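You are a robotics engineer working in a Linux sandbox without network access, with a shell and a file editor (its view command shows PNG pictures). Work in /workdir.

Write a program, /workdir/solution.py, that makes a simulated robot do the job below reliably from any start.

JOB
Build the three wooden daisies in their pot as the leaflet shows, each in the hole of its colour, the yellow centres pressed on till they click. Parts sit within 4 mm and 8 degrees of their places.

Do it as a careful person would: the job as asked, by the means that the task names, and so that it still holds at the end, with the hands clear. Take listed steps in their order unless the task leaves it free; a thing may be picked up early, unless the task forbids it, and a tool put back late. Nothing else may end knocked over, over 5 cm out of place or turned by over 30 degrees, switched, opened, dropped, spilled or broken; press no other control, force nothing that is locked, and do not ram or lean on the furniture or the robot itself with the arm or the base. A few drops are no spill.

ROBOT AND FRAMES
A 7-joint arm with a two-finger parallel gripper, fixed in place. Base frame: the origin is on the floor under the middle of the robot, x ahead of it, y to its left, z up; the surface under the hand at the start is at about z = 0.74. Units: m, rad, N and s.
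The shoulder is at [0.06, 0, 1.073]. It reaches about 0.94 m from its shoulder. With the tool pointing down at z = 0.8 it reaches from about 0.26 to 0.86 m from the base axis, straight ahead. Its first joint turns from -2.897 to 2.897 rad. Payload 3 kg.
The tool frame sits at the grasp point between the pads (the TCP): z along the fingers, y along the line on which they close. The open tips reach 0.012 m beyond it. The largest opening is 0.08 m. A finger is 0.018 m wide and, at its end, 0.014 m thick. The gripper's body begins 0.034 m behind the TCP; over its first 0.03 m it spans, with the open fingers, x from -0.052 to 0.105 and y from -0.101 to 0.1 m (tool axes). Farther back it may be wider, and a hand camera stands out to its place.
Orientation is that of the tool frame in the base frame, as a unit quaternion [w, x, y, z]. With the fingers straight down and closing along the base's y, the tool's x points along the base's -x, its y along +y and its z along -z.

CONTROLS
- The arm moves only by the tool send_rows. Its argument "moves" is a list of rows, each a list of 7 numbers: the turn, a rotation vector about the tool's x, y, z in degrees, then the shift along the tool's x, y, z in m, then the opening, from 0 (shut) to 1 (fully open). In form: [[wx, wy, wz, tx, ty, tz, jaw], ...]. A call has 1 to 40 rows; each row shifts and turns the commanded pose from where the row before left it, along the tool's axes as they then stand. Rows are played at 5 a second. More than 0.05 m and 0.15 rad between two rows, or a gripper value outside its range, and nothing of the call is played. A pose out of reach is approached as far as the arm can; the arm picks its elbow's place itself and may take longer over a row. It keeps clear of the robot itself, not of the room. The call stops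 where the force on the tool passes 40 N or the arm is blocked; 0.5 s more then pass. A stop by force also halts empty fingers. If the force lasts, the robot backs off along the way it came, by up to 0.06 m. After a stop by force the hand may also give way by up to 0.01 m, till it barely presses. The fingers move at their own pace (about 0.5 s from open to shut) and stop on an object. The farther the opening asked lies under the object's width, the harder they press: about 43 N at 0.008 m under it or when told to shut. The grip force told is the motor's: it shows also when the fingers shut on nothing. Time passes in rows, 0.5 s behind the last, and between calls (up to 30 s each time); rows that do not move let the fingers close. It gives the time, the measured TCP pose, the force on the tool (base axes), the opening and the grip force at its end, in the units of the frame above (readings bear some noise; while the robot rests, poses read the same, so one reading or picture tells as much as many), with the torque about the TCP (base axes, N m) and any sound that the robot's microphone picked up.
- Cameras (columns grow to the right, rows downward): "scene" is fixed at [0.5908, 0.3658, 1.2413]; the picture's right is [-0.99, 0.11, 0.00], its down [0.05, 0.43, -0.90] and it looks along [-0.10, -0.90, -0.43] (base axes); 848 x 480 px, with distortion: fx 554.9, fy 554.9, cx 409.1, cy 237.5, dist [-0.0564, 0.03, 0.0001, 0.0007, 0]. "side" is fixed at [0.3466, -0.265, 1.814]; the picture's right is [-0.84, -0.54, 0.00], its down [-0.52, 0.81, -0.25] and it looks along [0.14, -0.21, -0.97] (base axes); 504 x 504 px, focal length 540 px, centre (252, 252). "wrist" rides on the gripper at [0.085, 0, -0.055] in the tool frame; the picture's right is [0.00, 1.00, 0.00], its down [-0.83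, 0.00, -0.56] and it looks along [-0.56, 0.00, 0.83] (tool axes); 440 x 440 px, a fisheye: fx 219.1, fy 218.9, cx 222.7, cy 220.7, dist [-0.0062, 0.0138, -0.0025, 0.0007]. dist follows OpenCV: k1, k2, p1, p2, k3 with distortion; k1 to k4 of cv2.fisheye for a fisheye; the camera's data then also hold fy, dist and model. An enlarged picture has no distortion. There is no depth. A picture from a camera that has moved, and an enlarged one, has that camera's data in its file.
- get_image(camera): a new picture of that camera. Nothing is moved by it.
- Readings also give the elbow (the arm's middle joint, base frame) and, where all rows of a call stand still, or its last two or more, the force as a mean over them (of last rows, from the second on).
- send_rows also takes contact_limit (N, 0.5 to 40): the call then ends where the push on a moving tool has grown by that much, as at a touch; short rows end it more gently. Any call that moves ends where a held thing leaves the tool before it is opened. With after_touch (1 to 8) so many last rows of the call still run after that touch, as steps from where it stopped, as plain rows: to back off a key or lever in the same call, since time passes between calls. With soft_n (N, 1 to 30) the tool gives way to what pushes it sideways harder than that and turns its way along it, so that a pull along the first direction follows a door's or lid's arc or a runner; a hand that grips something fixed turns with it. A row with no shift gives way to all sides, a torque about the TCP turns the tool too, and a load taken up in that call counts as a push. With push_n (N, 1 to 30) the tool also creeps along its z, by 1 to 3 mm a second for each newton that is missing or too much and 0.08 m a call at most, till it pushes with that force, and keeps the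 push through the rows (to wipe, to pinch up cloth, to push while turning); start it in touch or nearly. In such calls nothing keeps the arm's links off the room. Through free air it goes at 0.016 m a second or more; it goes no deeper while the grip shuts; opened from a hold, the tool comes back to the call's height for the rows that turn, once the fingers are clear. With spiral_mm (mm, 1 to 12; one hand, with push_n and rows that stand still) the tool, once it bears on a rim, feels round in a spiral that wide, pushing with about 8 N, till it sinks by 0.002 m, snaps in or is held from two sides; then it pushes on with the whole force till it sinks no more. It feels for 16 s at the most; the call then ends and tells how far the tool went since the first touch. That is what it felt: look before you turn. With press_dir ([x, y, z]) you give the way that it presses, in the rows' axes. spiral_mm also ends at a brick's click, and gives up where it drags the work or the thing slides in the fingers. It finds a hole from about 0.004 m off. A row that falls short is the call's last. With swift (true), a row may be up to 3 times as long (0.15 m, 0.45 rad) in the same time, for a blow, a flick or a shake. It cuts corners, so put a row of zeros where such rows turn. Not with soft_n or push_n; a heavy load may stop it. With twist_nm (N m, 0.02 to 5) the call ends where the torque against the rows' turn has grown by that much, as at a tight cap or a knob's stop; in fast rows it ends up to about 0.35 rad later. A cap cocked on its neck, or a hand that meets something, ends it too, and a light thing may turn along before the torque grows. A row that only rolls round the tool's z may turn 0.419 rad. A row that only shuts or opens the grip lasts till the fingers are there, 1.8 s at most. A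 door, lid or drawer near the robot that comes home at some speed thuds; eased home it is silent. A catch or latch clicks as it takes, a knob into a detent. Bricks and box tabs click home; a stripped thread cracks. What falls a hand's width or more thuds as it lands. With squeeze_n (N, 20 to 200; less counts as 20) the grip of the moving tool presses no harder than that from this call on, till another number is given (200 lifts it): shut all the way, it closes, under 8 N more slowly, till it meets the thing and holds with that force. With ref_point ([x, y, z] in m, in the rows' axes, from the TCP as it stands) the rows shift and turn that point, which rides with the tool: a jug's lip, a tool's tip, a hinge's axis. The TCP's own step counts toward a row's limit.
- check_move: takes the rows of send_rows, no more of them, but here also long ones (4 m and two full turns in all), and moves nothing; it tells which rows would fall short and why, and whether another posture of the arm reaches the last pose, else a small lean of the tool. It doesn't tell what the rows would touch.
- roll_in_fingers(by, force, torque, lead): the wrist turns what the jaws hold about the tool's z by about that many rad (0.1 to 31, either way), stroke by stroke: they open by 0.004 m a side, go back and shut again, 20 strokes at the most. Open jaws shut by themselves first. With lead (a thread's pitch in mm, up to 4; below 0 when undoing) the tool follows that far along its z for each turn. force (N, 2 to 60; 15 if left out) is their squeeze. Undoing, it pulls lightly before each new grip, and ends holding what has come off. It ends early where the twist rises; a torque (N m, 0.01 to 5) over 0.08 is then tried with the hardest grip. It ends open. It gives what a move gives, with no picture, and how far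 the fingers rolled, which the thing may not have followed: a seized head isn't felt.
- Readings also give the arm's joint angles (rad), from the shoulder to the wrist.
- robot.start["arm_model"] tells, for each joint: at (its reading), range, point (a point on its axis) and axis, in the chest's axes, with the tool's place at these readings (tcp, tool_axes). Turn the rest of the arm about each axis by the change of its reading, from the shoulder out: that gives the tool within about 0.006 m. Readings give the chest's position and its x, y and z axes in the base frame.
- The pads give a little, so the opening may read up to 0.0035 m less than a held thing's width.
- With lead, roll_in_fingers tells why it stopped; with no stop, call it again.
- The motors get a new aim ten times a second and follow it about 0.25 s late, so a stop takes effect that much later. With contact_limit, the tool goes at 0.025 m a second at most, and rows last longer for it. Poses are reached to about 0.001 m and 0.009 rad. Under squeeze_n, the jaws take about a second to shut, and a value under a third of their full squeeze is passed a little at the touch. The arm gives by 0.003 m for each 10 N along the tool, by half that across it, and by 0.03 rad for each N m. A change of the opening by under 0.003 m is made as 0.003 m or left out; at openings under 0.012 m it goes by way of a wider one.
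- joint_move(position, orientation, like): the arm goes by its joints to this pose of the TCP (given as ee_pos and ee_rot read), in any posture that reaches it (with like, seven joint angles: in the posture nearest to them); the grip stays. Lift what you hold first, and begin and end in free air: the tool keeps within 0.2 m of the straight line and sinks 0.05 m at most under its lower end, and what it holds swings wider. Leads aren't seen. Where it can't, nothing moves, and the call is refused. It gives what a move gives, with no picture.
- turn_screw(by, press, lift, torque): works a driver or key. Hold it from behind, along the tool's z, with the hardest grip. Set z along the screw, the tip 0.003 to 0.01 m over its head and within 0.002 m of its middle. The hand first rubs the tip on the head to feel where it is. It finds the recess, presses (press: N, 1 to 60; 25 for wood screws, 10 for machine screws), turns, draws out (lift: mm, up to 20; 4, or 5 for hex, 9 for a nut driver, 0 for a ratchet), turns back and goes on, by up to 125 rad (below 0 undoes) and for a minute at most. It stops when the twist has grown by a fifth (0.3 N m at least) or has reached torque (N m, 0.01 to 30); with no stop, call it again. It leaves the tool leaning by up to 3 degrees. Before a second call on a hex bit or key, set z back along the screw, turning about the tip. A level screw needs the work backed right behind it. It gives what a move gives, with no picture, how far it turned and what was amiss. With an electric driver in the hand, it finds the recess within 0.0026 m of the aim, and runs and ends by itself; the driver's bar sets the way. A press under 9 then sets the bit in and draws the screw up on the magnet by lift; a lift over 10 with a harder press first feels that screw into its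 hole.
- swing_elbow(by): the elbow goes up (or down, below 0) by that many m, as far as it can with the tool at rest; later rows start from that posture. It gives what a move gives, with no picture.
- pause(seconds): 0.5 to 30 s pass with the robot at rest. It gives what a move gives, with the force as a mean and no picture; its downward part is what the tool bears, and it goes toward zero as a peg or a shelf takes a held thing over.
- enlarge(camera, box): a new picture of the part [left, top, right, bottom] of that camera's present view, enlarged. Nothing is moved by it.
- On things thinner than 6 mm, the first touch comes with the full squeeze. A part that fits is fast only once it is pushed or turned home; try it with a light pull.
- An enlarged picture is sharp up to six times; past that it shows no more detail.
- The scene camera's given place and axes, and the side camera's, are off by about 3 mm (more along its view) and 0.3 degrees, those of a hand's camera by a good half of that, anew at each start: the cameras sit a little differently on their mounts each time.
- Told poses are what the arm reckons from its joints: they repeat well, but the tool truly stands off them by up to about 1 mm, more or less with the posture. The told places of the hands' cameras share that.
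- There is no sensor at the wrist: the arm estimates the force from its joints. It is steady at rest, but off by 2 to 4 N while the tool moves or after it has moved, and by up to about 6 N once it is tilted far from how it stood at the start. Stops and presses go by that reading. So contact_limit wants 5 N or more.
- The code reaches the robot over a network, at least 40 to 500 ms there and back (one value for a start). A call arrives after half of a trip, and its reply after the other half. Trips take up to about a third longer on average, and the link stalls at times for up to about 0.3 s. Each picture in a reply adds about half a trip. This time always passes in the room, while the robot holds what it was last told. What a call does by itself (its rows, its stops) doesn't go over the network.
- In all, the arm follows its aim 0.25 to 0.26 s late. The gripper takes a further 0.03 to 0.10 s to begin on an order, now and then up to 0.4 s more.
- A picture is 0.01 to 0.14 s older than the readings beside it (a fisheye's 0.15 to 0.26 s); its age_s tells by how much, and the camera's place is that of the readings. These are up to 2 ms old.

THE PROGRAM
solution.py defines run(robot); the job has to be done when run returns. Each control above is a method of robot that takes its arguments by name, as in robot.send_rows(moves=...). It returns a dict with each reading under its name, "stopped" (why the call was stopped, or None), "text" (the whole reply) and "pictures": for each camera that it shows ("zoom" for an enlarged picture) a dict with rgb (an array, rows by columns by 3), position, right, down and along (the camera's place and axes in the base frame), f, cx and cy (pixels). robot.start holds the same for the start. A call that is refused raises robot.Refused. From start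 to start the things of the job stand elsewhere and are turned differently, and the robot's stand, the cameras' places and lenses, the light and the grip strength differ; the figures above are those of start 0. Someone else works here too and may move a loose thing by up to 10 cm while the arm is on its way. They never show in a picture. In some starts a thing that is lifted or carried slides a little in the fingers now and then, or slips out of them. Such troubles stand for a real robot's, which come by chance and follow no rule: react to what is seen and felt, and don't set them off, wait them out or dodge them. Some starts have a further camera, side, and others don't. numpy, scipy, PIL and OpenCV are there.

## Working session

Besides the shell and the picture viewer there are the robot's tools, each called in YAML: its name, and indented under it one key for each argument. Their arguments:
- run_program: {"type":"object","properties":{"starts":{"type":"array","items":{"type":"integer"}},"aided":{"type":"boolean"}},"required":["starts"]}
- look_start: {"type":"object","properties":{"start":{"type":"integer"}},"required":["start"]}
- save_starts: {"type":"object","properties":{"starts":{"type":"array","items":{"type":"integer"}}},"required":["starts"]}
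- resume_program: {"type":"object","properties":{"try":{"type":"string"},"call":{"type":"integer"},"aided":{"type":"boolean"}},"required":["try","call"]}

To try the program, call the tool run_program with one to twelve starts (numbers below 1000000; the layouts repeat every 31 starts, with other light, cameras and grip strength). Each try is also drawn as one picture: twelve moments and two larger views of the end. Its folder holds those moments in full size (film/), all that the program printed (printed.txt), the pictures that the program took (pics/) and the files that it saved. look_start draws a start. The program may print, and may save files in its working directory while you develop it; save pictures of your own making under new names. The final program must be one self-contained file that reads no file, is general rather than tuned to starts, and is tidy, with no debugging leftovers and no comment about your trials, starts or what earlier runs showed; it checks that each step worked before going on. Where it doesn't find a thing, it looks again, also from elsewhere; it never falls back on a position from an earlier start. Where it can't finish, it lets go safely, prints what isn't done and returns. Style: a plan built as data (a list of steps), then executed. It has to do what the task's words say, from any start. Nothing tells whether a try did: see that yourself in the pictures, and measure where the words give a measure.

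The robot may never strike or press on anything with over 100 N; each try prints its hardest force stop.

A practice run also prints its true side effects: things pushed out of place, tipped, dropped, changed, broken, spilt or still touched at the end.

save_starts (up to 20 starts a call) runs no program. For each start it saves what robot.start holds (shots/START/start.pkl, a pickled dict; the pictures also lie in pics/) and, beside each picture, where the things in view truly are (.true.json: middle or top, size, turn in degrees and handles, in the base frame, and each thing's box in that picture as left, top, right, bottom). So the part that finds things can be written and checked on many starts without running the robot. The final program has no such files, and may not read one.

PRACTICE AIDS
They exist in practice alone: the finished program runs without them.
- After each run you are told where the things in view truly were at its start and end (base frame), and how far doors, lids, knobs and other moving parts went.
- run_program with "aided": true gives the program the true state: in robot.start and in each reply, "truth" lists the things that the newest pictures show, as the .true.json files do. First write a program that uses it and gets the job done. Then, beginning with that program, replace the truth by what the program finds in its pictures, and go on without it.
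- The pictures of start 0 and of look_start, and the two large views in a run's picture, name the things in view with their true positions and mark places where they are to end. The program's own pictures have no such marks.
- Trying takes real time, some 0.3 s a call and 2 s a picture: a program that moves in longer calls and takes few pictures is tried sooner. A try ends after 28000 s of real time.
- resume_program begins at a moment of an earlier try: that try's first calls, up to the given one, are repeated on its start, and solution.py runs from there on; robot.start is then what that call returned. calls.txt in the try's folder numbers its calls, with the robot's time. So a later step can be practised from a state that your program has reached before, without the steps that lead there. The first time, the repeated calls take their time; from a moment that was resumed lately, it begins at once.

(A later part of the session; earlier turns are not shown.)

```bash
cd /workdir && ls dev && wc -l dev/p*.py && cat dev/p6_job.py
```

```text
base.py
build.sh
dbg.py
e1.py
e2.py
e3.py
e4.py
e5.py
e6.py
e7.py
e8.py
lib.py
opt.py
p1_geom.py
p2_vision.py
p3_plan.py
p4_robot.py
p5_look.py
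p6_job.py
reg.py
res.py
sab.py
t1.py
t2.py
t3.py
vis.py
   360 dev/p1_geom.py
   221 dev/p2_vision.py
   289 dev/p3_plan.py
   384 dev/p4_robot.py
   188 dev/p5_look.py
   752 dev/p6_job.py
  2194 total


# ---------------------------------------------------------------- building

DETOUR_COST = 6.0
STEEPEST_PLACING = 100 * DEG
RELEASE_PLAY = 4 * MM
RELEASES = [(0.8 * MM, 53 * DEG), (4 * MM, 53 * DEG), (32 * MM, 90 * DEG)]   # gap, lean of the tool
CENTRE_FREE_DEPTH = 7 * MM
NUDGES = sorted((1.2 * MM * np.array([i + j % 2 / 2, 0.87 * j]) for i in range(-5, 6) for j in range(-2, 3)),
                key=lambda nudge: np.hypot(nudge[0] / 1.6, nudge[1]))[:25]
PRESS_FORCES = (19, 25, 31)
GIVE = 0.56 * MM        # of the arm, for each newton that it presses down with
SWERVE = 0.25           # of the tool away from the robot, as a share of that
PLUMB_WITHIN = 2.4 * MM
LEAVES_WITHIN = 5 * DEG
LONGEST_PUSH = 35 * DEG
RUN_UP = 6 * MM


@dataclass(eq=False)
class Choice:
    """A part and a grasp; on a detour the part is first set down, to be taken anew."""
    cost: float
    part: Part
    grasp: Grasp
    detour: bool


def hover_height(part, tool):
    """How far over a pose the fingertips are clear of a part."""
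    return max(apply(part.pose, part.kind.corners)[:, 2].max() - tool[2, 3] + 26 * MM, 30 * MM)


def travel_on_stem(kind, hold, scene, daisy):
    """Heights of a part's foot over its seat: where it meets its mate, where it enters
    the close fit, and where the fingers let go of it."""
    if kind.is_stem:
        return HOLE_DEPTH, HOLE_DEPTH, 0.0
    stem = scene.stack(daisy)[0]
    seat = apply(inverse(stem.pose), scene.seat(kind, daisy)[:3, 3])[2]
    top = stem.kind.height - seat
    if kind.name == 'leaf sleeve':
        return top, stem.kind.neck - seat, top - inverse(hold)[2, 3] - 28 * MM
    return top, top, top - CENTRE_FREE_DEPTH if kind.name == 'yellow centre' else 0.0


class Builder(Lookout):
    """Picks parts up and builds them in."""

    setbacks = 0    # mishaps since the load was picked up
    touched = ()    # grasp poses on the way to which the fingers met something

    # choosing

    def placings(self, kind, grip, hold, daisy, scene):
        """The turns on its seat in which a part that is held so can be built in, with their costs."""
        room, seat = Room(scene.solids()), scene.seat(kind, daisy)
        meet, _, release = travel_on_stem(kind, hold, scene, daisy)
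        found = []
        for spin in kind.spins() if hold[2, 2] < -np.cos(STEEPEST_PLACING) else ():
            tool = seat @ upright(max(release, 2 * MM) * UP, spin) @ inverse(hold)
            cost = awkwardness(self.hand.chain, room, tool, grip.width + 2 * RELEASE_PLAY,
                               max(meet - release + 20 * MM, 45 * MM))
            found += [] if cost is None else [(cost, spin)]
        return sorted(found)

    def free_spots(self, kind, near, scene):
        """The places along the front of the board with the most room round them."""
        room = Room(scene.screens())
        spots = [apply(scene.board, (x, y, 0)) for x in np.arange(-0.34, 0.35, 0.04)
                 for y in (-0.125, -0.085)]
        free = [room.gaps((spot + 10 * MM * UP)[None], 0.0, 0.1).min() for spot in spots]
        order = np.argsort([0.05 * np.linalg.norm(spot - near) - gap for spot, gap in zip(spots, free)])
        return [spots[i] for i in order[:5] if free[i] > min(kind.radius, 35 * MM) + 25 * MM]

    def best_setting_down(self, kind, grip, hold, near, scene):
        """The cost of setting a held part on a free spot, its pose as it is let go and its pose
        at rest; or None.  A part that cannot be stood up is laid with its top toward the robot."""
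        chain, room, things = self.hand.chain, Room(scene.solids()), Room(scene.screens())
        spots = self.free_spots(kind, near, scene)

        def laid(spot, heading, angle, gap):
            axes = turn(heading * UP) @ turn(hold[1, :3] * angle * DEG)
            height = gap - (kind.corners @ axes[2]).min()
            return pose(spot - axes @ kind.middle * [1, 1, 0] + height * UP, axes)

        for (gap, steepest), (lean, tips), spot in itertools.product(RELEASES, kind.rests.items(), spots):
            found = []
            for side, tip, heading in itertools.product({lean, -lean}, {*tips, *np.negative(tips)},
                                                        np.arange(0, 360, 30) * DEG):
                T = laid(spot, heading, side + tip, gap)
                tool = T @ inverse(hold)
                if tool[2, 2] < -np.cos(steepest) and things.gaps(apply(T, kind.skin), 12 * MM).min() > 0:
                    cost = awkwardness(chain, room, tool, grip.width + 2 * RELEASE_PLAY, 0.04)
                    if cost is not None:
                        cost += (tip / 25) ** 2 + lean / 30 * (2 + T[:3, 2] @ unit(spot - chain.shoulder))
                        found.append((cost, T, laid(spot, heading, side, 0.0)))
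            if found:
                return min(found, key=lambda entry: entry[0])
        return None

    def approach_cost(self, part, scene):
        """A function that tells what it costs to come down to a grasp, or None if that can't be done."""
        others, itself = Room(scene.solids([part])), Room([(p, part.pose) for p in part.kind.bulk])

        def cost(grasp):
            tool = part.pose @ inverse(grasp.hold)
            if itself.gaps(apply(tool, PALM_SKIN), 2 * MM).min() <= 0:
                return None
            cost = awkwardness(self.hand.chain, others, tool, grasp.opening, hover_height(part, tool))
            touches = sum(np.linalg.norm(T[:3, 3] - tool[:3, 3]) < 8 * MM
                          and abs(T[:3, 1] @ tool[:3, 1]) > np.cos(15 * DEG) for T in self.touched)
            return cost and cost + 3 * touches
        return functools.cache(cost)

    def choices(self, part, daisy):
        """The ways to get a part to a daisy, or without a daisy to a free spot; the best first."""
        kind, scene, found, ends = part.kind, self.scene, [], {}
        rest = replace(scene, parts=[other for other in scene.parts if other is not part])
        approach = self.approach_cost(part, scene)
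        options = [(grasp.cost + (DETOUR_COST if detour else ((grasp.tilt / DEG + 4) / 35) ** 2), grasp, detour)
                   for grasp in grasps(part, scene) for detour in {True, daisy is None}]
        for cost, grasp, detour in sorted(options, key=lambda option: option[0]):
            worthwhile = found[3].cost - 0.5 if len(found) > 3 else np.inf
            if cost > worthwhile or approach(grasp) is None or cost + approach(grasp) > worthwhile:
                continue
            skew = wrap(bearing(grasp.hold[1, :2]), np.pi) if kind.order == 2 else 0
            key = detour, grasp.grip, *np.round([grasp.tilt, skew, 200 * grasp.hold[2, 3]], 1)
            if key not in ends and detour:
                ends[key] = self.best_setting_down(kind, grasp.grip, grasp.hold, part.middle(), rest)
            elif key not in ends:
                ends[key] = min(self.placings(kind, grasp.grip, grasp.hold, daisy, rest), default=None)
            if ends[key] is not None:
                found.append(Choice(cost + approach(grasp) + ends[key][0], part, grasp, detour))
                found.sort(key=lambda choice: choice.cost)
        return found

    # picking up and setting down

    def come_over(self, choices):
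        """Bring the open fingers over the first choice that has a clear way, and give that."""
        hand = self.hand
        hand.lift_elbow()
        for choice in choices[:8]:
            tool = choice.part.pose @ inverse(choice.grasp.hold)
            hand.grip(choice.grasp.opening)
            legs = self.way_to(shifted(tool, hover_height(choice.part, tool) * UP))
            if legs:
                hand.go(legs)
                return choice
        return None

    def forget(self, part):
        self.scene.parts.remove(part)
        self.last_seen = part.middle()

    def look_again(self, part):
        """Measure a loose part from close by; it may have been moved since it was seen."""
        scene, kind = self.scene, part.kind
        view = self.hand.close_up(part.middle(), kind.radius + 8 * MM)
        screens = scene.screens([part])
        if kind.is_stem and lean_of(part.pose) < 10 * DEG:
            T, score = fit(kind, part.pose, [view], (1, 1, 0.5, 0.6, 0.6, 0), 3 * MM, screens,
                           pivot=np.zeros(3))
        else:
            T, score = refit(kind, part.pose, [view], scene, screens)
        if score < 0.3 or np.linalg.norm(apply(T, kind.middle) - part.middle()) > 6 * MM:
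            self.forget(part)
            raise Mishap(f'the {kind.name} is not where it was')
        part.pose = T

    def check_place(self, part):
        """Make sure that a part and its neighbours lie as they did when the grasp was chosen."""
        scene, before = self.scene, part.pose
        self.look_again(part)
        known = list(scene.parts)
        self.search([None], part.middle(), 0.1)
        if scene.parts != known:
            raise Mishap(f'things have moved near the {part.kind.name}')
        if (before[:3, 2] @ part.pose[:3, 2] < np.cos(6 * DEG)
                or abs(apply(before, part.kind.middle)[2] - part.middle()[2]) > 3 * MM):
            raise Mishap(f'the {part.kind.name} lies otherwise than it seemed')

    def pick(self, choice):
        hand, part, kind, grasp = self.hand, choice.part, choice.part.kind, choice.grasp
        self.check_place(part)
        tool = part.pose @ inverse(grasp.hold)
        stopped = hand.feel(shifted(tool, 4 * MM * UP), stride=5 * MM)
        if not stopped:
            hand.settle(shifted(tool, 4 * MM * UP), PAD_Z * UP, 0.5 * MM)
            stopped = hand.feel(tool)
        self.forget(part)
        if stopped and hand.tool[2, 3] > tool[2, 3] + 2.5 * MM:
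            self.touched += (tool,)
            raise Mishap(f'the fingers touched something over the {kind.name}')
        hand.grip(0.0)
        hold = inverse(hand.tool) @ part.pose
        self.load, self.grip, self.setbacks = kind, grasp.grip, 0
        self.hold = shifted(hold, -apply(hold, grasp.grip.middle) * [0, 1, 0])
        if not self.holding():
            raise Mishap(f'the fingers did not close on the {kind.name}')
        stopped = hand.shift(32 * MM * UP, stride=6 * MM)
        if stopped:
            raise Mishap(f'lifting the {kind.name}: {stopped}')
        self.measure_hold()

    def holding(self):
        return max(self.grip.width - 4.5 * MM, 3 * MM) < self.hand.opening < self.grip.width + 3 * MM

    def measure_hold(self):
        """Find the held part in the fingers; tells whether it has slid or turned much."""
        hand, kind, before = self.hand, self.load, self.hold
        if not self.holding():
            raise Mishap(f'the {kind.name} has left the fingers')
        view = hand.close_up(apply(hand.tool @ before, kind.middle), 0.9 * kind.radius + 12 * MM)
        pads, down = pose(PAD_Z * UP), -hand.tool[2, :3] * [1, 0, 1]
        pivot = apply(inverse(before), PAD_Z * UP)
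        blind = kind.is_stem and view.hidden(apply(view.tool, before[None, :3, 3]), ())[0]

        def search(slides, tips, spins, leeway):
            if blind:   # with its foot hidden, a stem's tilt cannot be seen
                tips, leeway = (0,), (1.5, 1, 0.5, 1, 0.1, 1)
            holds = [shifted(before, slide * MM * down) for slide in slides]
            guesses = [pads @ pose(axes=turn([0, tip * DEG, 0])) @ inverse(pads) @ T
                       for T in holds for tip in tips]
            guesses += [T @ upright((0, 0, 0), spin * DEG) for T in holds for spin in spins]
            return best_fit(kind, guesses, [view], leeway, 2.5 * MM, held=True, pivot=pivot)

        hold, score = search(
            (0, 3, 6.5), (0, -9, 9) if kind.order else (0, -3, 3) if kind.is_stem else (0,),
            [spin for spin in (-30, -20, -10, 10, 20, 30)
             if len(self.grip.spins) > 1 and abs(spin) < 180 / kind.order],
            (1.2, 1.2, 1.2, 1, 3, 3) if kind.order else (0.7, 1, 1.5, 1, 0.5, 1))
        if score < 0.5:
            wider = search(range(-4, 50 if kind.is_stem else 18, 4), range(-35, 36, 7), (),
                           (1.2, 1.2, 2.5, 1, 4, 2))
            hold, score = wider if wider[1] > score + 0.1 else (hold, score)
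        if score < 0.22:
            raise Mishap(f'the {kind.name} does not show in the fingers')
        self.hold = hold
        return (np.linalg.norm(apply(hold, pivot) - apply(before, pivot)) > 5 * MM
                or np.linalg.norm(turn_between(before, hold)) > 6 * DEG)

    def let_go(self, around=()):
        """Open the fingers and draw them up, clear of the load and of the parts around."""
        hand, part, self.load = self.hand, Part(self.load, self.hand.tool @ self.hold), None
        self.last_seen = part.middle()
        hand.grip(min(self.grip.width + 2 * RELEASE_PLAY, FULL_OPENING))
        hand.shift(max(hover_height(other, hand.tool) for other in (part, *around)) * UP, stride=8 * MM)

    def unload(self):
        """Let go of a load as it hangs, as low as it goes, and over a free spot if there is a way."""
        hand, room = self.hand, Room(self.scene.solids())
        for spot in self.free_spots(self.load, hand.tool[:3, 3], self.scene):
            legs = self.way_to(pose(spot + 0.2 * UP, tool_axes(bearing(spot - hand.chain.shoulder))))
            if legs:
                hand.go(legs)
                break
        down = itertools.takewhile(
            lambda T: awkwardness(hand.chain, room, T, hand.opening + 2 * RELEASE_PLAY, 0.0) is not None,
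            straight(hand.aim, -0.4 * UP, 5 * MM))
        hand.follow(list(down), contact_limit=TOUCH)
        self.let_go()

    def set_down(self):
        """Put the held part on a free spot of the board."""
        hand, scene, kind = self.hand, self.scene, self.load
        best = self.best_setting_down(kind, self.grip, self.hold, hand.tool[:3, 3], scene)
        if best is None or self.unseen:
            self.unload()
            return
        _, let_go, at_rest = best
        tool = let_go @ inverse(self.hold)
        self.travel(shifted(tool, 20 * MM * UP))
        hand.feel(tool)
        self.let_go()
        scene.parts.append(Part(kind, at_rest))
        self.look_again(scene.parts[-1])

    def shoves(self, part):
        """Level strokes on which the shut fingertips push a part into the open; the best first."""
        scene, chain, found = self.scene, self.hand.chain, []
        room, others = Room(scene.solids()), Room(scene.solids([part]))
        things, middle = Room(scene.screens([part])), part.middle()
        skin = apply(part.pose, part.kind.skin)
        least = np.minimum(things.gaps(skin, 0.0), 0) - 1.5 * MM
< truncated lines 322-485 >
...uth - min(8 * MM, mouth - release - 1.5 * MM)
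            for nudge in NUDGES:
                if not hand.feel(tool_at(mouth + 3.5 * MM, nudge)):
                    hand.settle(tool_at(mouth + 3.5 * MM, nudge), self.hold[:3, 3], 0.3 * MM)
                    hand.feel(tool_at(probe, nudge), stride=2.3 * MM)
                print(f'  nudge {nudge / MM} reached {(height_of_foot() - mouth) / MM:.1f}')
                if height_of_foot() < probe + 2 * MM:
                    break
                hand.shift((mouth + 6 * MM - height_of_foot()) * UP, stride=4 * MM)
                if mouth == meet:
                    self.measure_hold()
            else:
                raise Mishap(f'the {kind.name} did not go in')
        if not kind.is_stem:
            scene.lean(daisy, scene.stack(daisy)[0].pose[:3, 3] + UP)
        hand.feel(tool_at(release - 1.5 * MM, nudge), stride=3 * MM)
        print(f'  reached {height_of_foot() / MM:.1f} of {release / MM:.1f}')
        self.let_go(scene.stack(daisy))

    def find_on_seat(self, kind, daisy, views, rises=(0.0,)):
        """Whether the views show a part on its seat, which then counts as built in.

        One that shows so much higher is stuck on the stem, and counts as loose.
        """
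        scene = self.scene
        seat = scene.seat(kind, daisy)
        if kind.is_stem:
            T, score = fit(kind, seat, views, (0.5, 0.5, 1, 0.7, 0.7, 0), 3 * MM, scene.screens(),
                           pivot=HOLE_DEPTH * UP)
        else:
            spins = np.arange(0, 360 / kind.order, 12) * DEG if kind.order else [0]
            guesses = [seat @ upright(rise * UP, spin) for rise in rises for spin in spins]
            T, score = best_fit(kind, guesses, views, (1, 1, 2, 1, 1, 6), 4 * MM, scene.screens())
        if score < 0.33:
            return False
        spin, sits = spin_of(T) - spin_of(seat), T[2, 3] < seat[2, 3] + 4 * MM
        scene.parts.append(Part(kind, seat @ upright((0, 0, 0), spin), daisy) if sits else Part(kind, T))
        return sits

    def fell_on_seat(self, kind, daisy):
        """Whether a part that went missing over its seat has ended up on it."""
        seat = self.scene.seat(kind, daisy)
        if np.linalg.norm((self.last_seen - seat[:3, 3])[:2]) > 0.02:
            return False
        meet = travel_on_stem(kind, np.eye(4), self.scene, daisy)[0]
        middle = apply(seat, kind.middle + meet / 2 * UP * (not kind.is_stem))
        views = [self.hand.close_up(middle, kind.radius + meet / 3 + 8 * MM)
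                 for side in (-0.7, 0.7) if self.look_at(middle, 0.2, side)]
        return self.find_on_seat(kind, daisy, views, np.arange(0, meet - 2 * MM, 5 * MM))

    def take_stock(self, kind, daisy):
        """See what became of a part that was lost over the pot, and of the leaves that it may have hit.

        Tells whether it has ended up on its seat.
        """
        sleeves = [part for part in self.scene.parts if part.daisy and part.kind.name == 'leaf sleeve']
        for sleeve in sleeves:
            self.measure_leaves(sleeve)
        seated = self.fell_on_seat(kind, daisy)
        self.find_missing()
        for sleeve in sleeves:
            self.align(sleeve.kind.name, sleeve.daisy)
        return seated

    def bring_forward(self):
        """Carry a load from the back of the board to beside the pot, not over the gap behind that."""
        hand, board = self.hand, self.scene.board
        x, y, z = apply(inverse(board), hand.aim[:3, 3])
        beside = pose(apply(board, (np.sign(x) * 0.14, -0.04, z)), hand.aim[:3, :3])
        legs = self.way_to(beside) if y > 0.03 else None
        if legs:
            hand.go(legs)

    def mount(self, name, daisy):
        kind, scene = KINDS[name], self.scene
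        if self.load is None:
            lost_over_pot = (name in scene.missing() and self.last_seen is not None
                             and np.linalg.norm((self.last_seen - scene.pot[:3, 3])[:2]) < 0.12)
            if lost_over_pot and self.take_stock(kind, daisy):
                return
            self.fetch(kind, daisy)
            self.bring_forward()
        self.thread(daisy)
        middle = apply(scene.seat(kind, daisy), kind.middle)
        if not self.find_on_seat(kind, daisy, [self.hand.close_up(middle, kind.radius + 8 * MM)]):
            raise Mishap(f'the {name} does not show on its seat')

    def leaf_pushes(self, sleeve, angle):
        """Arcs on which the shut fingertips push a sleeve round by an angle; the best first."""
        chain, way, found = self.hand.chain, np.sign(angle), []
        room, others = Room(self.scene.solids()), Room(self.scene.solids([sleeve]))
        fingers = Room([(piece, np.eye(4)) for side in (1, -1) for piece in FINGERS[side]])
        for leaf, heading, tilt in itertools.product((0, 180), range(0, 360, 15), range(-60, 61, 15)):
            axes = tool_axes(heading * DEG, tilt * DEG)
            tips = np.array([26 * MM, -way * (10 * MM + np.abs(axes[1, :2]) @ SHUT_TIPS), 11 * MM])
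            arc = [upright(sleeve.pose[:3, 3], spin_of(sleeve.pose) + (leaf + way * k) * DEG)
                   @ pose(tips - TIP_Z * axes[:, 2], axes) for k in range(40 + int(abs(angle) / DEG))]
            cost = awkwardness(chain, room, arc[0], 0.0, 0.03)
            if cost is not None:
                touch = next((k for k, T in enumerate(arc[:40]) if fingers.gaps(
                    apply(inverse(T) @ sleeve.pose, sleeve.kind.corners), 0.0).min() < 0), 40)
                arc = arc[:touch + int(abs(angle) / DEG) + 1]
                if touch < 40 and awkwardness(chain, others, arc[-1], 0.0, 0.0) is not None:
                    found.append((cost + abs(tilt) / 60 + touch / 20, arc[:1] + arc[::-3][::-1] + arc[-1:]))
        return [arc for _, arc in sorted(found, key=lambda entry: entry[0])]

    def measure_leaves(self, sleeve):
        kind = sleeve.kind
        views = [self.hand.close_up(sleeve.middle(), kind.radius + 8 * MM)
                 for side in (-0.5, 0.5) if self.look_at(sleeve.middle(), 0.2, side)]
        guesses = [sleeve.pose @ upright((0, 0, 0), spin * DEG) for spin in range(0, 180, 10)]
        T, score = best_fit(kind, guesses, views, (1, 1, 1, 1, 1, 6), 3 * MM, self.scene.screens([sleeve]))
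        if score > 0.3:
            sleeve.pose = upright(sleeve.pose[:3, 3], spin_of(T))

    def leaves_miss(self, daisy):
        """By how much a daisy's leaves have to turn to point as the leaflet shows; 0 if near enough."""
        sleeve = self.scene.stack(daisy)[1]
        miss = wrap(spin_of(self.scene.pot) + LEAF_SPINS[daisy] - spin_of(sleeve.pose), np.pi)
        return miss * (abs(miss) > LEAVES_WITHIN)

    def align(self, name, daisy):
        """Push a sleeve round on its stem until its leaves are right, as far as the fingers get there."""
        sleeve = self.scene.stack(daisy)[1]
        pushed, play = 0.0, 2 * DEG
        for _ in range(8):
            miss = self.leaves_miss(daisy)
            if not miss:
                return
            left = abs(miss) if miss * pushed > 0 and abs(pushed) < LONGEST_PUSH else 0.0
            play = play + min(0.8 * left, 8 * DEG) if miss * pushed >= 0 else 2 * DEG
            pushed = np.clip(miss, -LONGEST_PUSH, LONGEST_PUSH)
            if not self.stroke(self.leaf_pushes(sleeve, pushed + np.sign(miss) * play)):
                return
            self.measure_leaves(sleeve)

    def pose_over(self, daisy, depth, opening, liking):
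        """The best pose of the tool with its fingertips so deep under the top of a plumb daisy."""
        scene, found = self.scene, []
        stem, *_, centre = scene.stack(daisy)
        room = Room(scene.solids([centre]))
        tips = np.array([*stem.pose[:2, 3], centre.pose[2, 3] + centre.kind.height - depth])
        for tilt, heading in itertools.product((0, -8, 8), np.arange(0, 360, 15) * DEG):
            axes = tool_axes(heading, tilt * DEG)
            T = pose(tips - TIP_Z * axes[:, 2], axes)
            cost = awkwardness(self.hand.chain, room, T, opening, 0.035)
            found += [] if cost is None else [(cost + abs(tilt) / 20 - liking(T), T)]
        if not found:
            raise Mishap(f'the top of the {daisy} daisy cannot be reached')
        return min(found, key=lambda entry: entry[0])[1]

    def press(self, name, daisy):
        """Press a centre home with the shut fingertips, briskly, and harder each time."""
        hand, scene = self.hand, self.scene
        centres = sum(part.kind.name == name for part in scene.parts if part.daisy)
        tool = self.pose_over(daisy, 1 * MM, 0.0,
                              lambda T: -0.2 * np.linalg.norm(turn_between(hand.tool, T)))
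        ready, inward = shifted(tool, 6 * MM * UP), -unit((tool[:3, 3] - hand.chain.shoulder) * [1, 1, 0])
        hand.shut()
        self.travel(shifted(tool, 20 * MM * UP))
        for force in PRESS_FORCES:
            hand.feel(ready)
            hand.settle(ready, TIP_Z * UP, 0.5 * MM)
            start, depth = hand.aim, force * GIVE + 4 * MM
            hand.follow([shifted(start, -3 * MM * UP)] + straight(
                shifted(start, -3 * MM * UP), depth * (SWERVE * inward - UP), 5 * MM), contact_limit=force)
            hand.follow(straight(hand.aim, start[:3, 3] + 4 * MM * UP - hand.aim[:3, 3], 6 * MM))
            if hand.clicks >= centres:
                hand.clicks = centres
                hand.shift(15 * MM * UP)
                return
        raise Mishap('the centre did not click')

    def off_plumb(self, daisy):
        stem, *_, centre = self.scene.stack(daisy)
        return (centre.middle() - stem.pose[:3, 3]) * [1, 1, 0]

    def straighten(self, daisy):
        """Stand a daisy up that leans in its hole, by closing the fingers round its centre."""
        hand, off = self.hand, self.off_plumb(daisy)
        width = KINDS['yellow centre'].grips[0].width
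        tool = self.pose_over(daisy, 11 * MM, width + 18 * MM, lambda T: 6 * abs(T[:3, 1] @ unit(off)))
        hand.grip(width + 18 * MM)
        self.travel(shifted(tool, 25 * MM * UP))
        if not hand.feel(tool):
            hand.settle(tool, PAD_Z * UP, 0.5 * MM)
            for opening in (width + 8 * MM, width + 4 * MM, width, width + 10 * MM):
                hand.grip(opening)
        hand.shift(25 * MM * UP, stride=6 * MM)
        self.scene.lean(daisy, self.scene.stack(daisy)[0].pose[:3, 3] + UP)

    def inspect(self):
        """Look at the daisies from two sides, and straighten those that lean."""
        hand, scene = self.hand, self.scene
        for within in PLUMB_WITHIN * np.array([1.0, 1.2, 1.4]):
            views = {daisy: [] for daisy in DAISIES}
            for side in (-0.5, 0.5):
                if self.look_at(scene.pot[:3, 3] + 0.1 * UP, 0.17, side):
                    for daisy in DAISIES:
                        views[daisy].append(hand.close_up(scene.stack(daisy)[-2].middle(), 0.035))
            for daisy in DAISIES:
                self.measure_daisy(daisy, views[daisy])
                print(f'  off plumb {daisy} {self.off_plumb(daisy) / MM}')
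            leaning = [daisy for daisy in DAISIES if np.linalg.norm(self.off_plumb(daisy)) > within]
            if not leaning:
                return
            for daisy in leaning:
                self.straighten(daisy)
        raise Mishap('a daisy still leans')

    def make_room(self):
        """Move the parts that could not be taken once the daisies stand."""
        scene = self.scene
        later = replace(scene, parts=[part for part in scene.parts if not part.kind.is_stem])
        for step in PLAN:
            if step.action == 'mount' and not step.part.startswith(('small', 'yellow')):
                kind = KINDS[step.part]
                later.parts.append(Part(kind, later.seat(kind, step.daisy), step.daisy))
        if self.load is not None:
            self.set_down()
        self.find_missing()
        for part in [part for part in scene.loose() if not part.kind.is_stem]:
            if all(cost is None for cost in map(self.approach_cost(part, later), grasps(part, later))):
                choice = self.come_over(self.choices(part, None))
                if choice is not None:
                    self.pick(choice)
                    self.set_down()

    def put_away(self):
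        if self.load is not None:
            self.unload() if self.setbacks else self.set_down()

    def withdraw(self):
        if self.scene.pot is not None and not self.look_at(self.scene.pot[:3, 3], 0.38):
            raise Mishap('there is no clear way up')

    def recover(self):
        """Back off after a mishap, and forget a load that is gone."""
        hand = self.hand
        self.setbacks += 1
        if self.load is not None and not self.holding():
            self.last_seen, self.load = hand.tool[:3, 3], None
            hand.grip(min(hand.opening + 12 * MM, FULL_OPENING))
        if hand.tool[2, 3] < TABLE_Z + 0.25:
            hand.shift(30 * MM * UP, stride=8 * MM)


# ---------------------------------------------------------------- the job

@dataclass(frozen=True)
class Step:
    action: str
    part: str = None
    daisy: str = None

    def __str__(self):
        words = self.action.replace('_', ' ')
        return f'{words} the {self.part} of the {self.daisy} daisy' if self.part else words


TRIES = 8
DAISIES = ('blue', 'pink', 'white')
PLAN = [
    Step('survey'),
    Step('make_room'),
    *(Step('mount', f'{daisy} stem', daisy) for daisy in DAISIES),
    *(Step(action, 'leaf sleeve', daisy) for daisy in DAISIES for action in ('mount', 'align')),
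    *(Step('mount', f'large {daisy} bloom', daisy) for daisy in DAISIES),
    Step('mount', 'small white bloom', 'pink'),
    Step('mount', 'small pink bloom', 'white'),
    *(Step(action, 'yellow centre', daisy) for daisy in DAISIES for action in ('mount', 'press')),
    *(Step('align', 'leaf sleeve', daisy) for daisy in DAISIES),
    Step('inspect'),
    Step('withdraw'),
]
GIVING_UP = [Step('put_away'), Step('withdraw')]


def carry_out(builder, step):
    """Try a step until it works; tells whether it did."""
    arguments = (step.part, step.daisy) if step.part else ()
    for _ in range(TRIES):
        try:
            getattr(builder, step.action)(*arguments)
            return True
        except (Mishap, builder.hand.robot.Refused) as mishap:
            print(f'{step}: {mishap}')
            builder.recover()
    return False


def run(robot):
    builder = Builder(robot)
    for done, step in enumerate(PLAN):
        if not carry_out(builder, step):
            builder.setbacks = 0
            for last_step in GIVING_UP:
                carry_out(builder, last_step)
            print('Not done:', '; '.join(map(str, PLAN[done:])))
            return
    askew = [str(Step('align', 'leaf sleeve', daisy)) for daisy in DAISIES if builder.leaves_miss(daisy)]
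    print('Not done: ' + '; '.join(askew) if askew else 'The three daisies are built.')
```

```bash
cd /workdir && sed -n 312,492p dev/p6_job.py
```

```text
                if k is not None and gains[k] > 2 * MM:
                    found.append((cost + (abs(tilt) + abs(roll)) / 60 - 300 * gains[k],
                                  [T] + straight(T, slides[k] + RUN_UP * way, 5 * MM)))
        return [stroke for _, stroke in sorted(found, key=lambda entry: entry[0])]

    def stroke(self, strokes):
        """Push along the first of these lists of poses that the shut fingertips can get to, if any."""
        hand = self.hand
        hand.shut()
        for poses in strokes[:8]:
            legs = self.way_to(shifted(poses[0], 30 * MM * UP))
            if legs:
                hand.go(legs)
                if not hand.feel(poses[0]):
                    hand.settle(poses[0], TIP_Z * UP, 0.5 * MM)
                    hand.follow(poses[1:], contact_limit=TOUCH)
                    last = np.argmin([np.linalg.norm((T - hand.tool)[:3, 3]) for T in poses])
                    hand.follow(poses[last::-1])
                hand.shift(30 * MM * UP, stride=6 * MM)
                return True
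        return False

    def free(self, parts):
        """Push one of these parts, none of which can be grasped, to where there is more room."""
        for part in parts:
            self.look_at(part.middle(), 0.2)
            self.look_again(part)
            if self.stroke(self.shoves(part)):
                self.forget(part)
                return
        for part in parts:
            self.forget(part)
        raise Mishap(f'no {parts[0].kind.name} can be reached')

    def fetch(self, kind, daisy):
        """Take a part of a kind in a grasp that will also do at its daisy."""
        for _ in range(4):
            self.find_missing()
            parts = self.scene.loose(kind)
            if not parts:
                raise Mishap(f'no {kind.name} can be found')
            choices = [choice for part in parts for choice in self.choices(part, daisy)]
            choice = self.come_over(sorted(choices, key=lambda choice: choice.cost))
            if choice is None:
                self.free(parts)
                continue
            self.pick(choice)
            if not choice.detour:
                return
            self.set_down()
        raise Mishap(f'no grasp of the {kind.name} will do')

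    # building in

    def mate(self, kind, daisy):
        """A point of the hole or the stem that the held part goes to."""
        height = travel_on_stem(kind, self.hold, self.scene, daisy)[0] - 12 * MM * (not kind.is_stem)
        return apply(self.scene.seat(kind, daisy), height * UP)

    def load_solids(self, tool):
        return [(piece, tool @ self.hold) for piece in self.load.bulk]

    def view_past_load(self, point):
        view = self.hand.close_up(point, 0.032)
        view.hand += self.load_solids(view.tool)
        return view

    def measure_pot(self, views):
        scene = self.scene
        screens = [(piece, T) for piece, T in scene.screens() if piece not in POT.bulk]
        pot, score = fit(POT, scene.pot, views, (2, 2, 0.3, 0, 0, 0.3), 3 * MM, screens)
        if score < 0.3:
            raise Mishap('the hole does not show')
        scene.pot = pot

    def measure_daisy(self, daisy, views):
        """Find how a stem leans in its hole: by its top bloom, or by itself if it has none."""
        scene = self.scene
        stem, *rest = scene.stack(daisy)
        top = next((part for part in rest[::-1] if part.kind.name.endswith('bloom')), stem)
        plumb, pivot = upright(stem.pose[:3, 3], spin_of(stem.pose)), top.kind.height * UP
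        leans = [(0, 0, 0), *circle(1.4 * DEG, 0, 4)]
        guesses = [top.pose] + [plumb @ pose(axes=turn(lean)) @ inverse(stem.pose) @ top.pose
                                for lean in leans]
        leeway = (1.2, 1.2, 0, 0.3, 0.3, 0) if top is stem else (1.5, 1.5, 0.3, 1, 1, 3)
        T, score = best_fit(top.kind, guesses, views, leeway, 2 * MM, scene.screens([top, stem]),
                            pivot=pivot)
        if score < 0.25:
            raise Mishap(f'the {top.kind.name} does not show')
        scene.lean(daisy, apply(T, pivot))

    def come_to_mate(self, kind, daisy, over):
        """Go to a pose over the held part's seat, and measure that from beside and from there."""
        hand, room, mate = self.hand, Room(self.scene.solids()), self.mate(kind, daisy)
        asides, views = [], []
        for reach, side in itertools.product((0.05, 0.03, 0.075), (90, -90, 135, -135, 45, -45)):
            T = shifted(over, 15 * MM * UP + reach * level(heading_and_lean(over)[0] + side * DEG))
            cost = awkwardness(hand.chain, room, T, hand.opening, 0.0)
            screens = hand_solids(T, hand.opening) + self.load_solids(T)
            if cost is not None and not hidden((T @ hand.mount)[:3, 3], mate[None], screens, -4 * MM)[0]:
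                asides.append((cost + 40 * abs(reach - 0.05) + abs(np.cos(side * DEG)), T))
        for _, T in sorted(asides, key=lambda entry: entry[0])[:5]:
            legs = self.way_to(T)
            if legs:
                hand.go(legs)
                views.append(self.view_past_load(mate))
                break
        self.travel(over)
        if self.measure_hold():
            raise Mishap(f'the {kind.name} has slid in the fingers')
        views.append(self.view_past_load(mate))
        if kind.is_stem:
            self.measure_pot(views)
        else:
            self.measure_daisy(daisy, views)

    def thread(self, daisy):
        """Put the held stem into its hole, or the held part on its stem."""
        hand, scene, kind = self.hand, self.scene, self.load
        spins = [spin for _, spin in self.placings(kind, self.grip, self.hold, daisy, scene)]
        meet, enter, release = travel_on_stem(kind, self.hold, scene, daisy)

        def tool_at(height, nudge=(0, 0)):
            tool = scene.seat(kind, daisy) @ upright(height * UP, spin) @ inverse(self.hold)
            return shifted(tool, turn(heading_and_lean(tool)[0] * UP) @ [*nudge, 0])

        def height_of_foot():
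            if not self.holding():
                raise Mishap(f'the {kind.name} has left the fingers')
            return (inverse(scene.seat(kind, daisy)) @ hand.tool @ self.hold)[2, 3]

        for spin in np.roll(spins, -self.setbacks) if self.setbacks < 3 + 2 * kind.is_stem else ():
            if self.way_to(tool_at(meet + 16 * MM)):
                break
        else:
            self.set_down()
            raise Mishap(f'the {kind.name} has to be taken another way')
        self.come_to_mate(kind, daisy, tool_at(meet + 16 * MM))
        for mouth in sorted({meet, enter}, reverse=True):
            probe = mouth - min(8 * MM, mouth - release - 1.5 * MM)
            for nudge in NUDGES:
                if not hand.feel(tool_at(mouth + 3.5 * MM, nudge)):
                    hand.settle(tool_at(mouth + 3.5 * MM, nudge), self.hold[:3, 3], 0.3 * MM)
                    hand.feel(tool_at(probe, nudge), stride=2.3 * MM)
                print(f'  nudge {nudge / MM} reached {(height_of_foot() - mouth) / MM:.1f}')
                if height_of_foot() < probe + 2 * MM:
                    break
                hand.shift((mouth + 6 * MM - height_of_foot()) * UP, stride=4 * MM)
                if mouth == meet:
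                    self.measure_hold()
            else:
                raise Mishap(f'the {kind.name} did not go in')
        if not kind.is_stem:
            scene.lean(daisy, scene.stack(daisy)[0].pose[:3, 3] + UP)
        hand.feel(tool_at(release - 1.5 * MM, nudge), stride=3 * MM)
        print(f'  reached {height_of_foot() / MM:.1f} of {release / MM:.1f}')
        self.let_go(scene.stack(daisy))

    def find_on_seat(self, kind, daisy, views, rises=(0.0,)):
        """Whether the views show a part on its seat, which then counts as built in.

        One that shows so much higher is stuck on the stem, and counts as loose.
        """
        scene = self.scene
        seat = scene.seat(kind, daisy)
        if kind.is_stem:
            T, score = fit(kind, seat, views, (0.5, 0.5, 1, 0.7, 0.7, 0), 3 * MM, scene.screens(),
                           pivot=HOLE_DEPTH * UP)
        else:
            spins = np.arange(0, 360 / kind.order, 12) * DEG if kind.order else [0]
            guesses = [seat @ upright(rise * UP, spin) for rise in rises for spin in spins]
            T, score = best_fit(kind, guesses, views, (1, 1, 2, 1, 1, 6), 4 * MM, scene.screens())
        if score < 0.33:
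            return False
        spin, sits = spin_of(T) - spin_of(seat), T[2, 3] < seat[2, 3] + 4 * MM
        scene.parts.append(Part(kind, seat @ upright((0, 0, 0), spin), daisy) if sits else Part(kind, T))
        return sits

    def fell_on_seat(self, kind, daisy):
        """Whether a part that went missing over its seat has ended up on it."""
        seat = self.scene.seat(kind, daisy)
```

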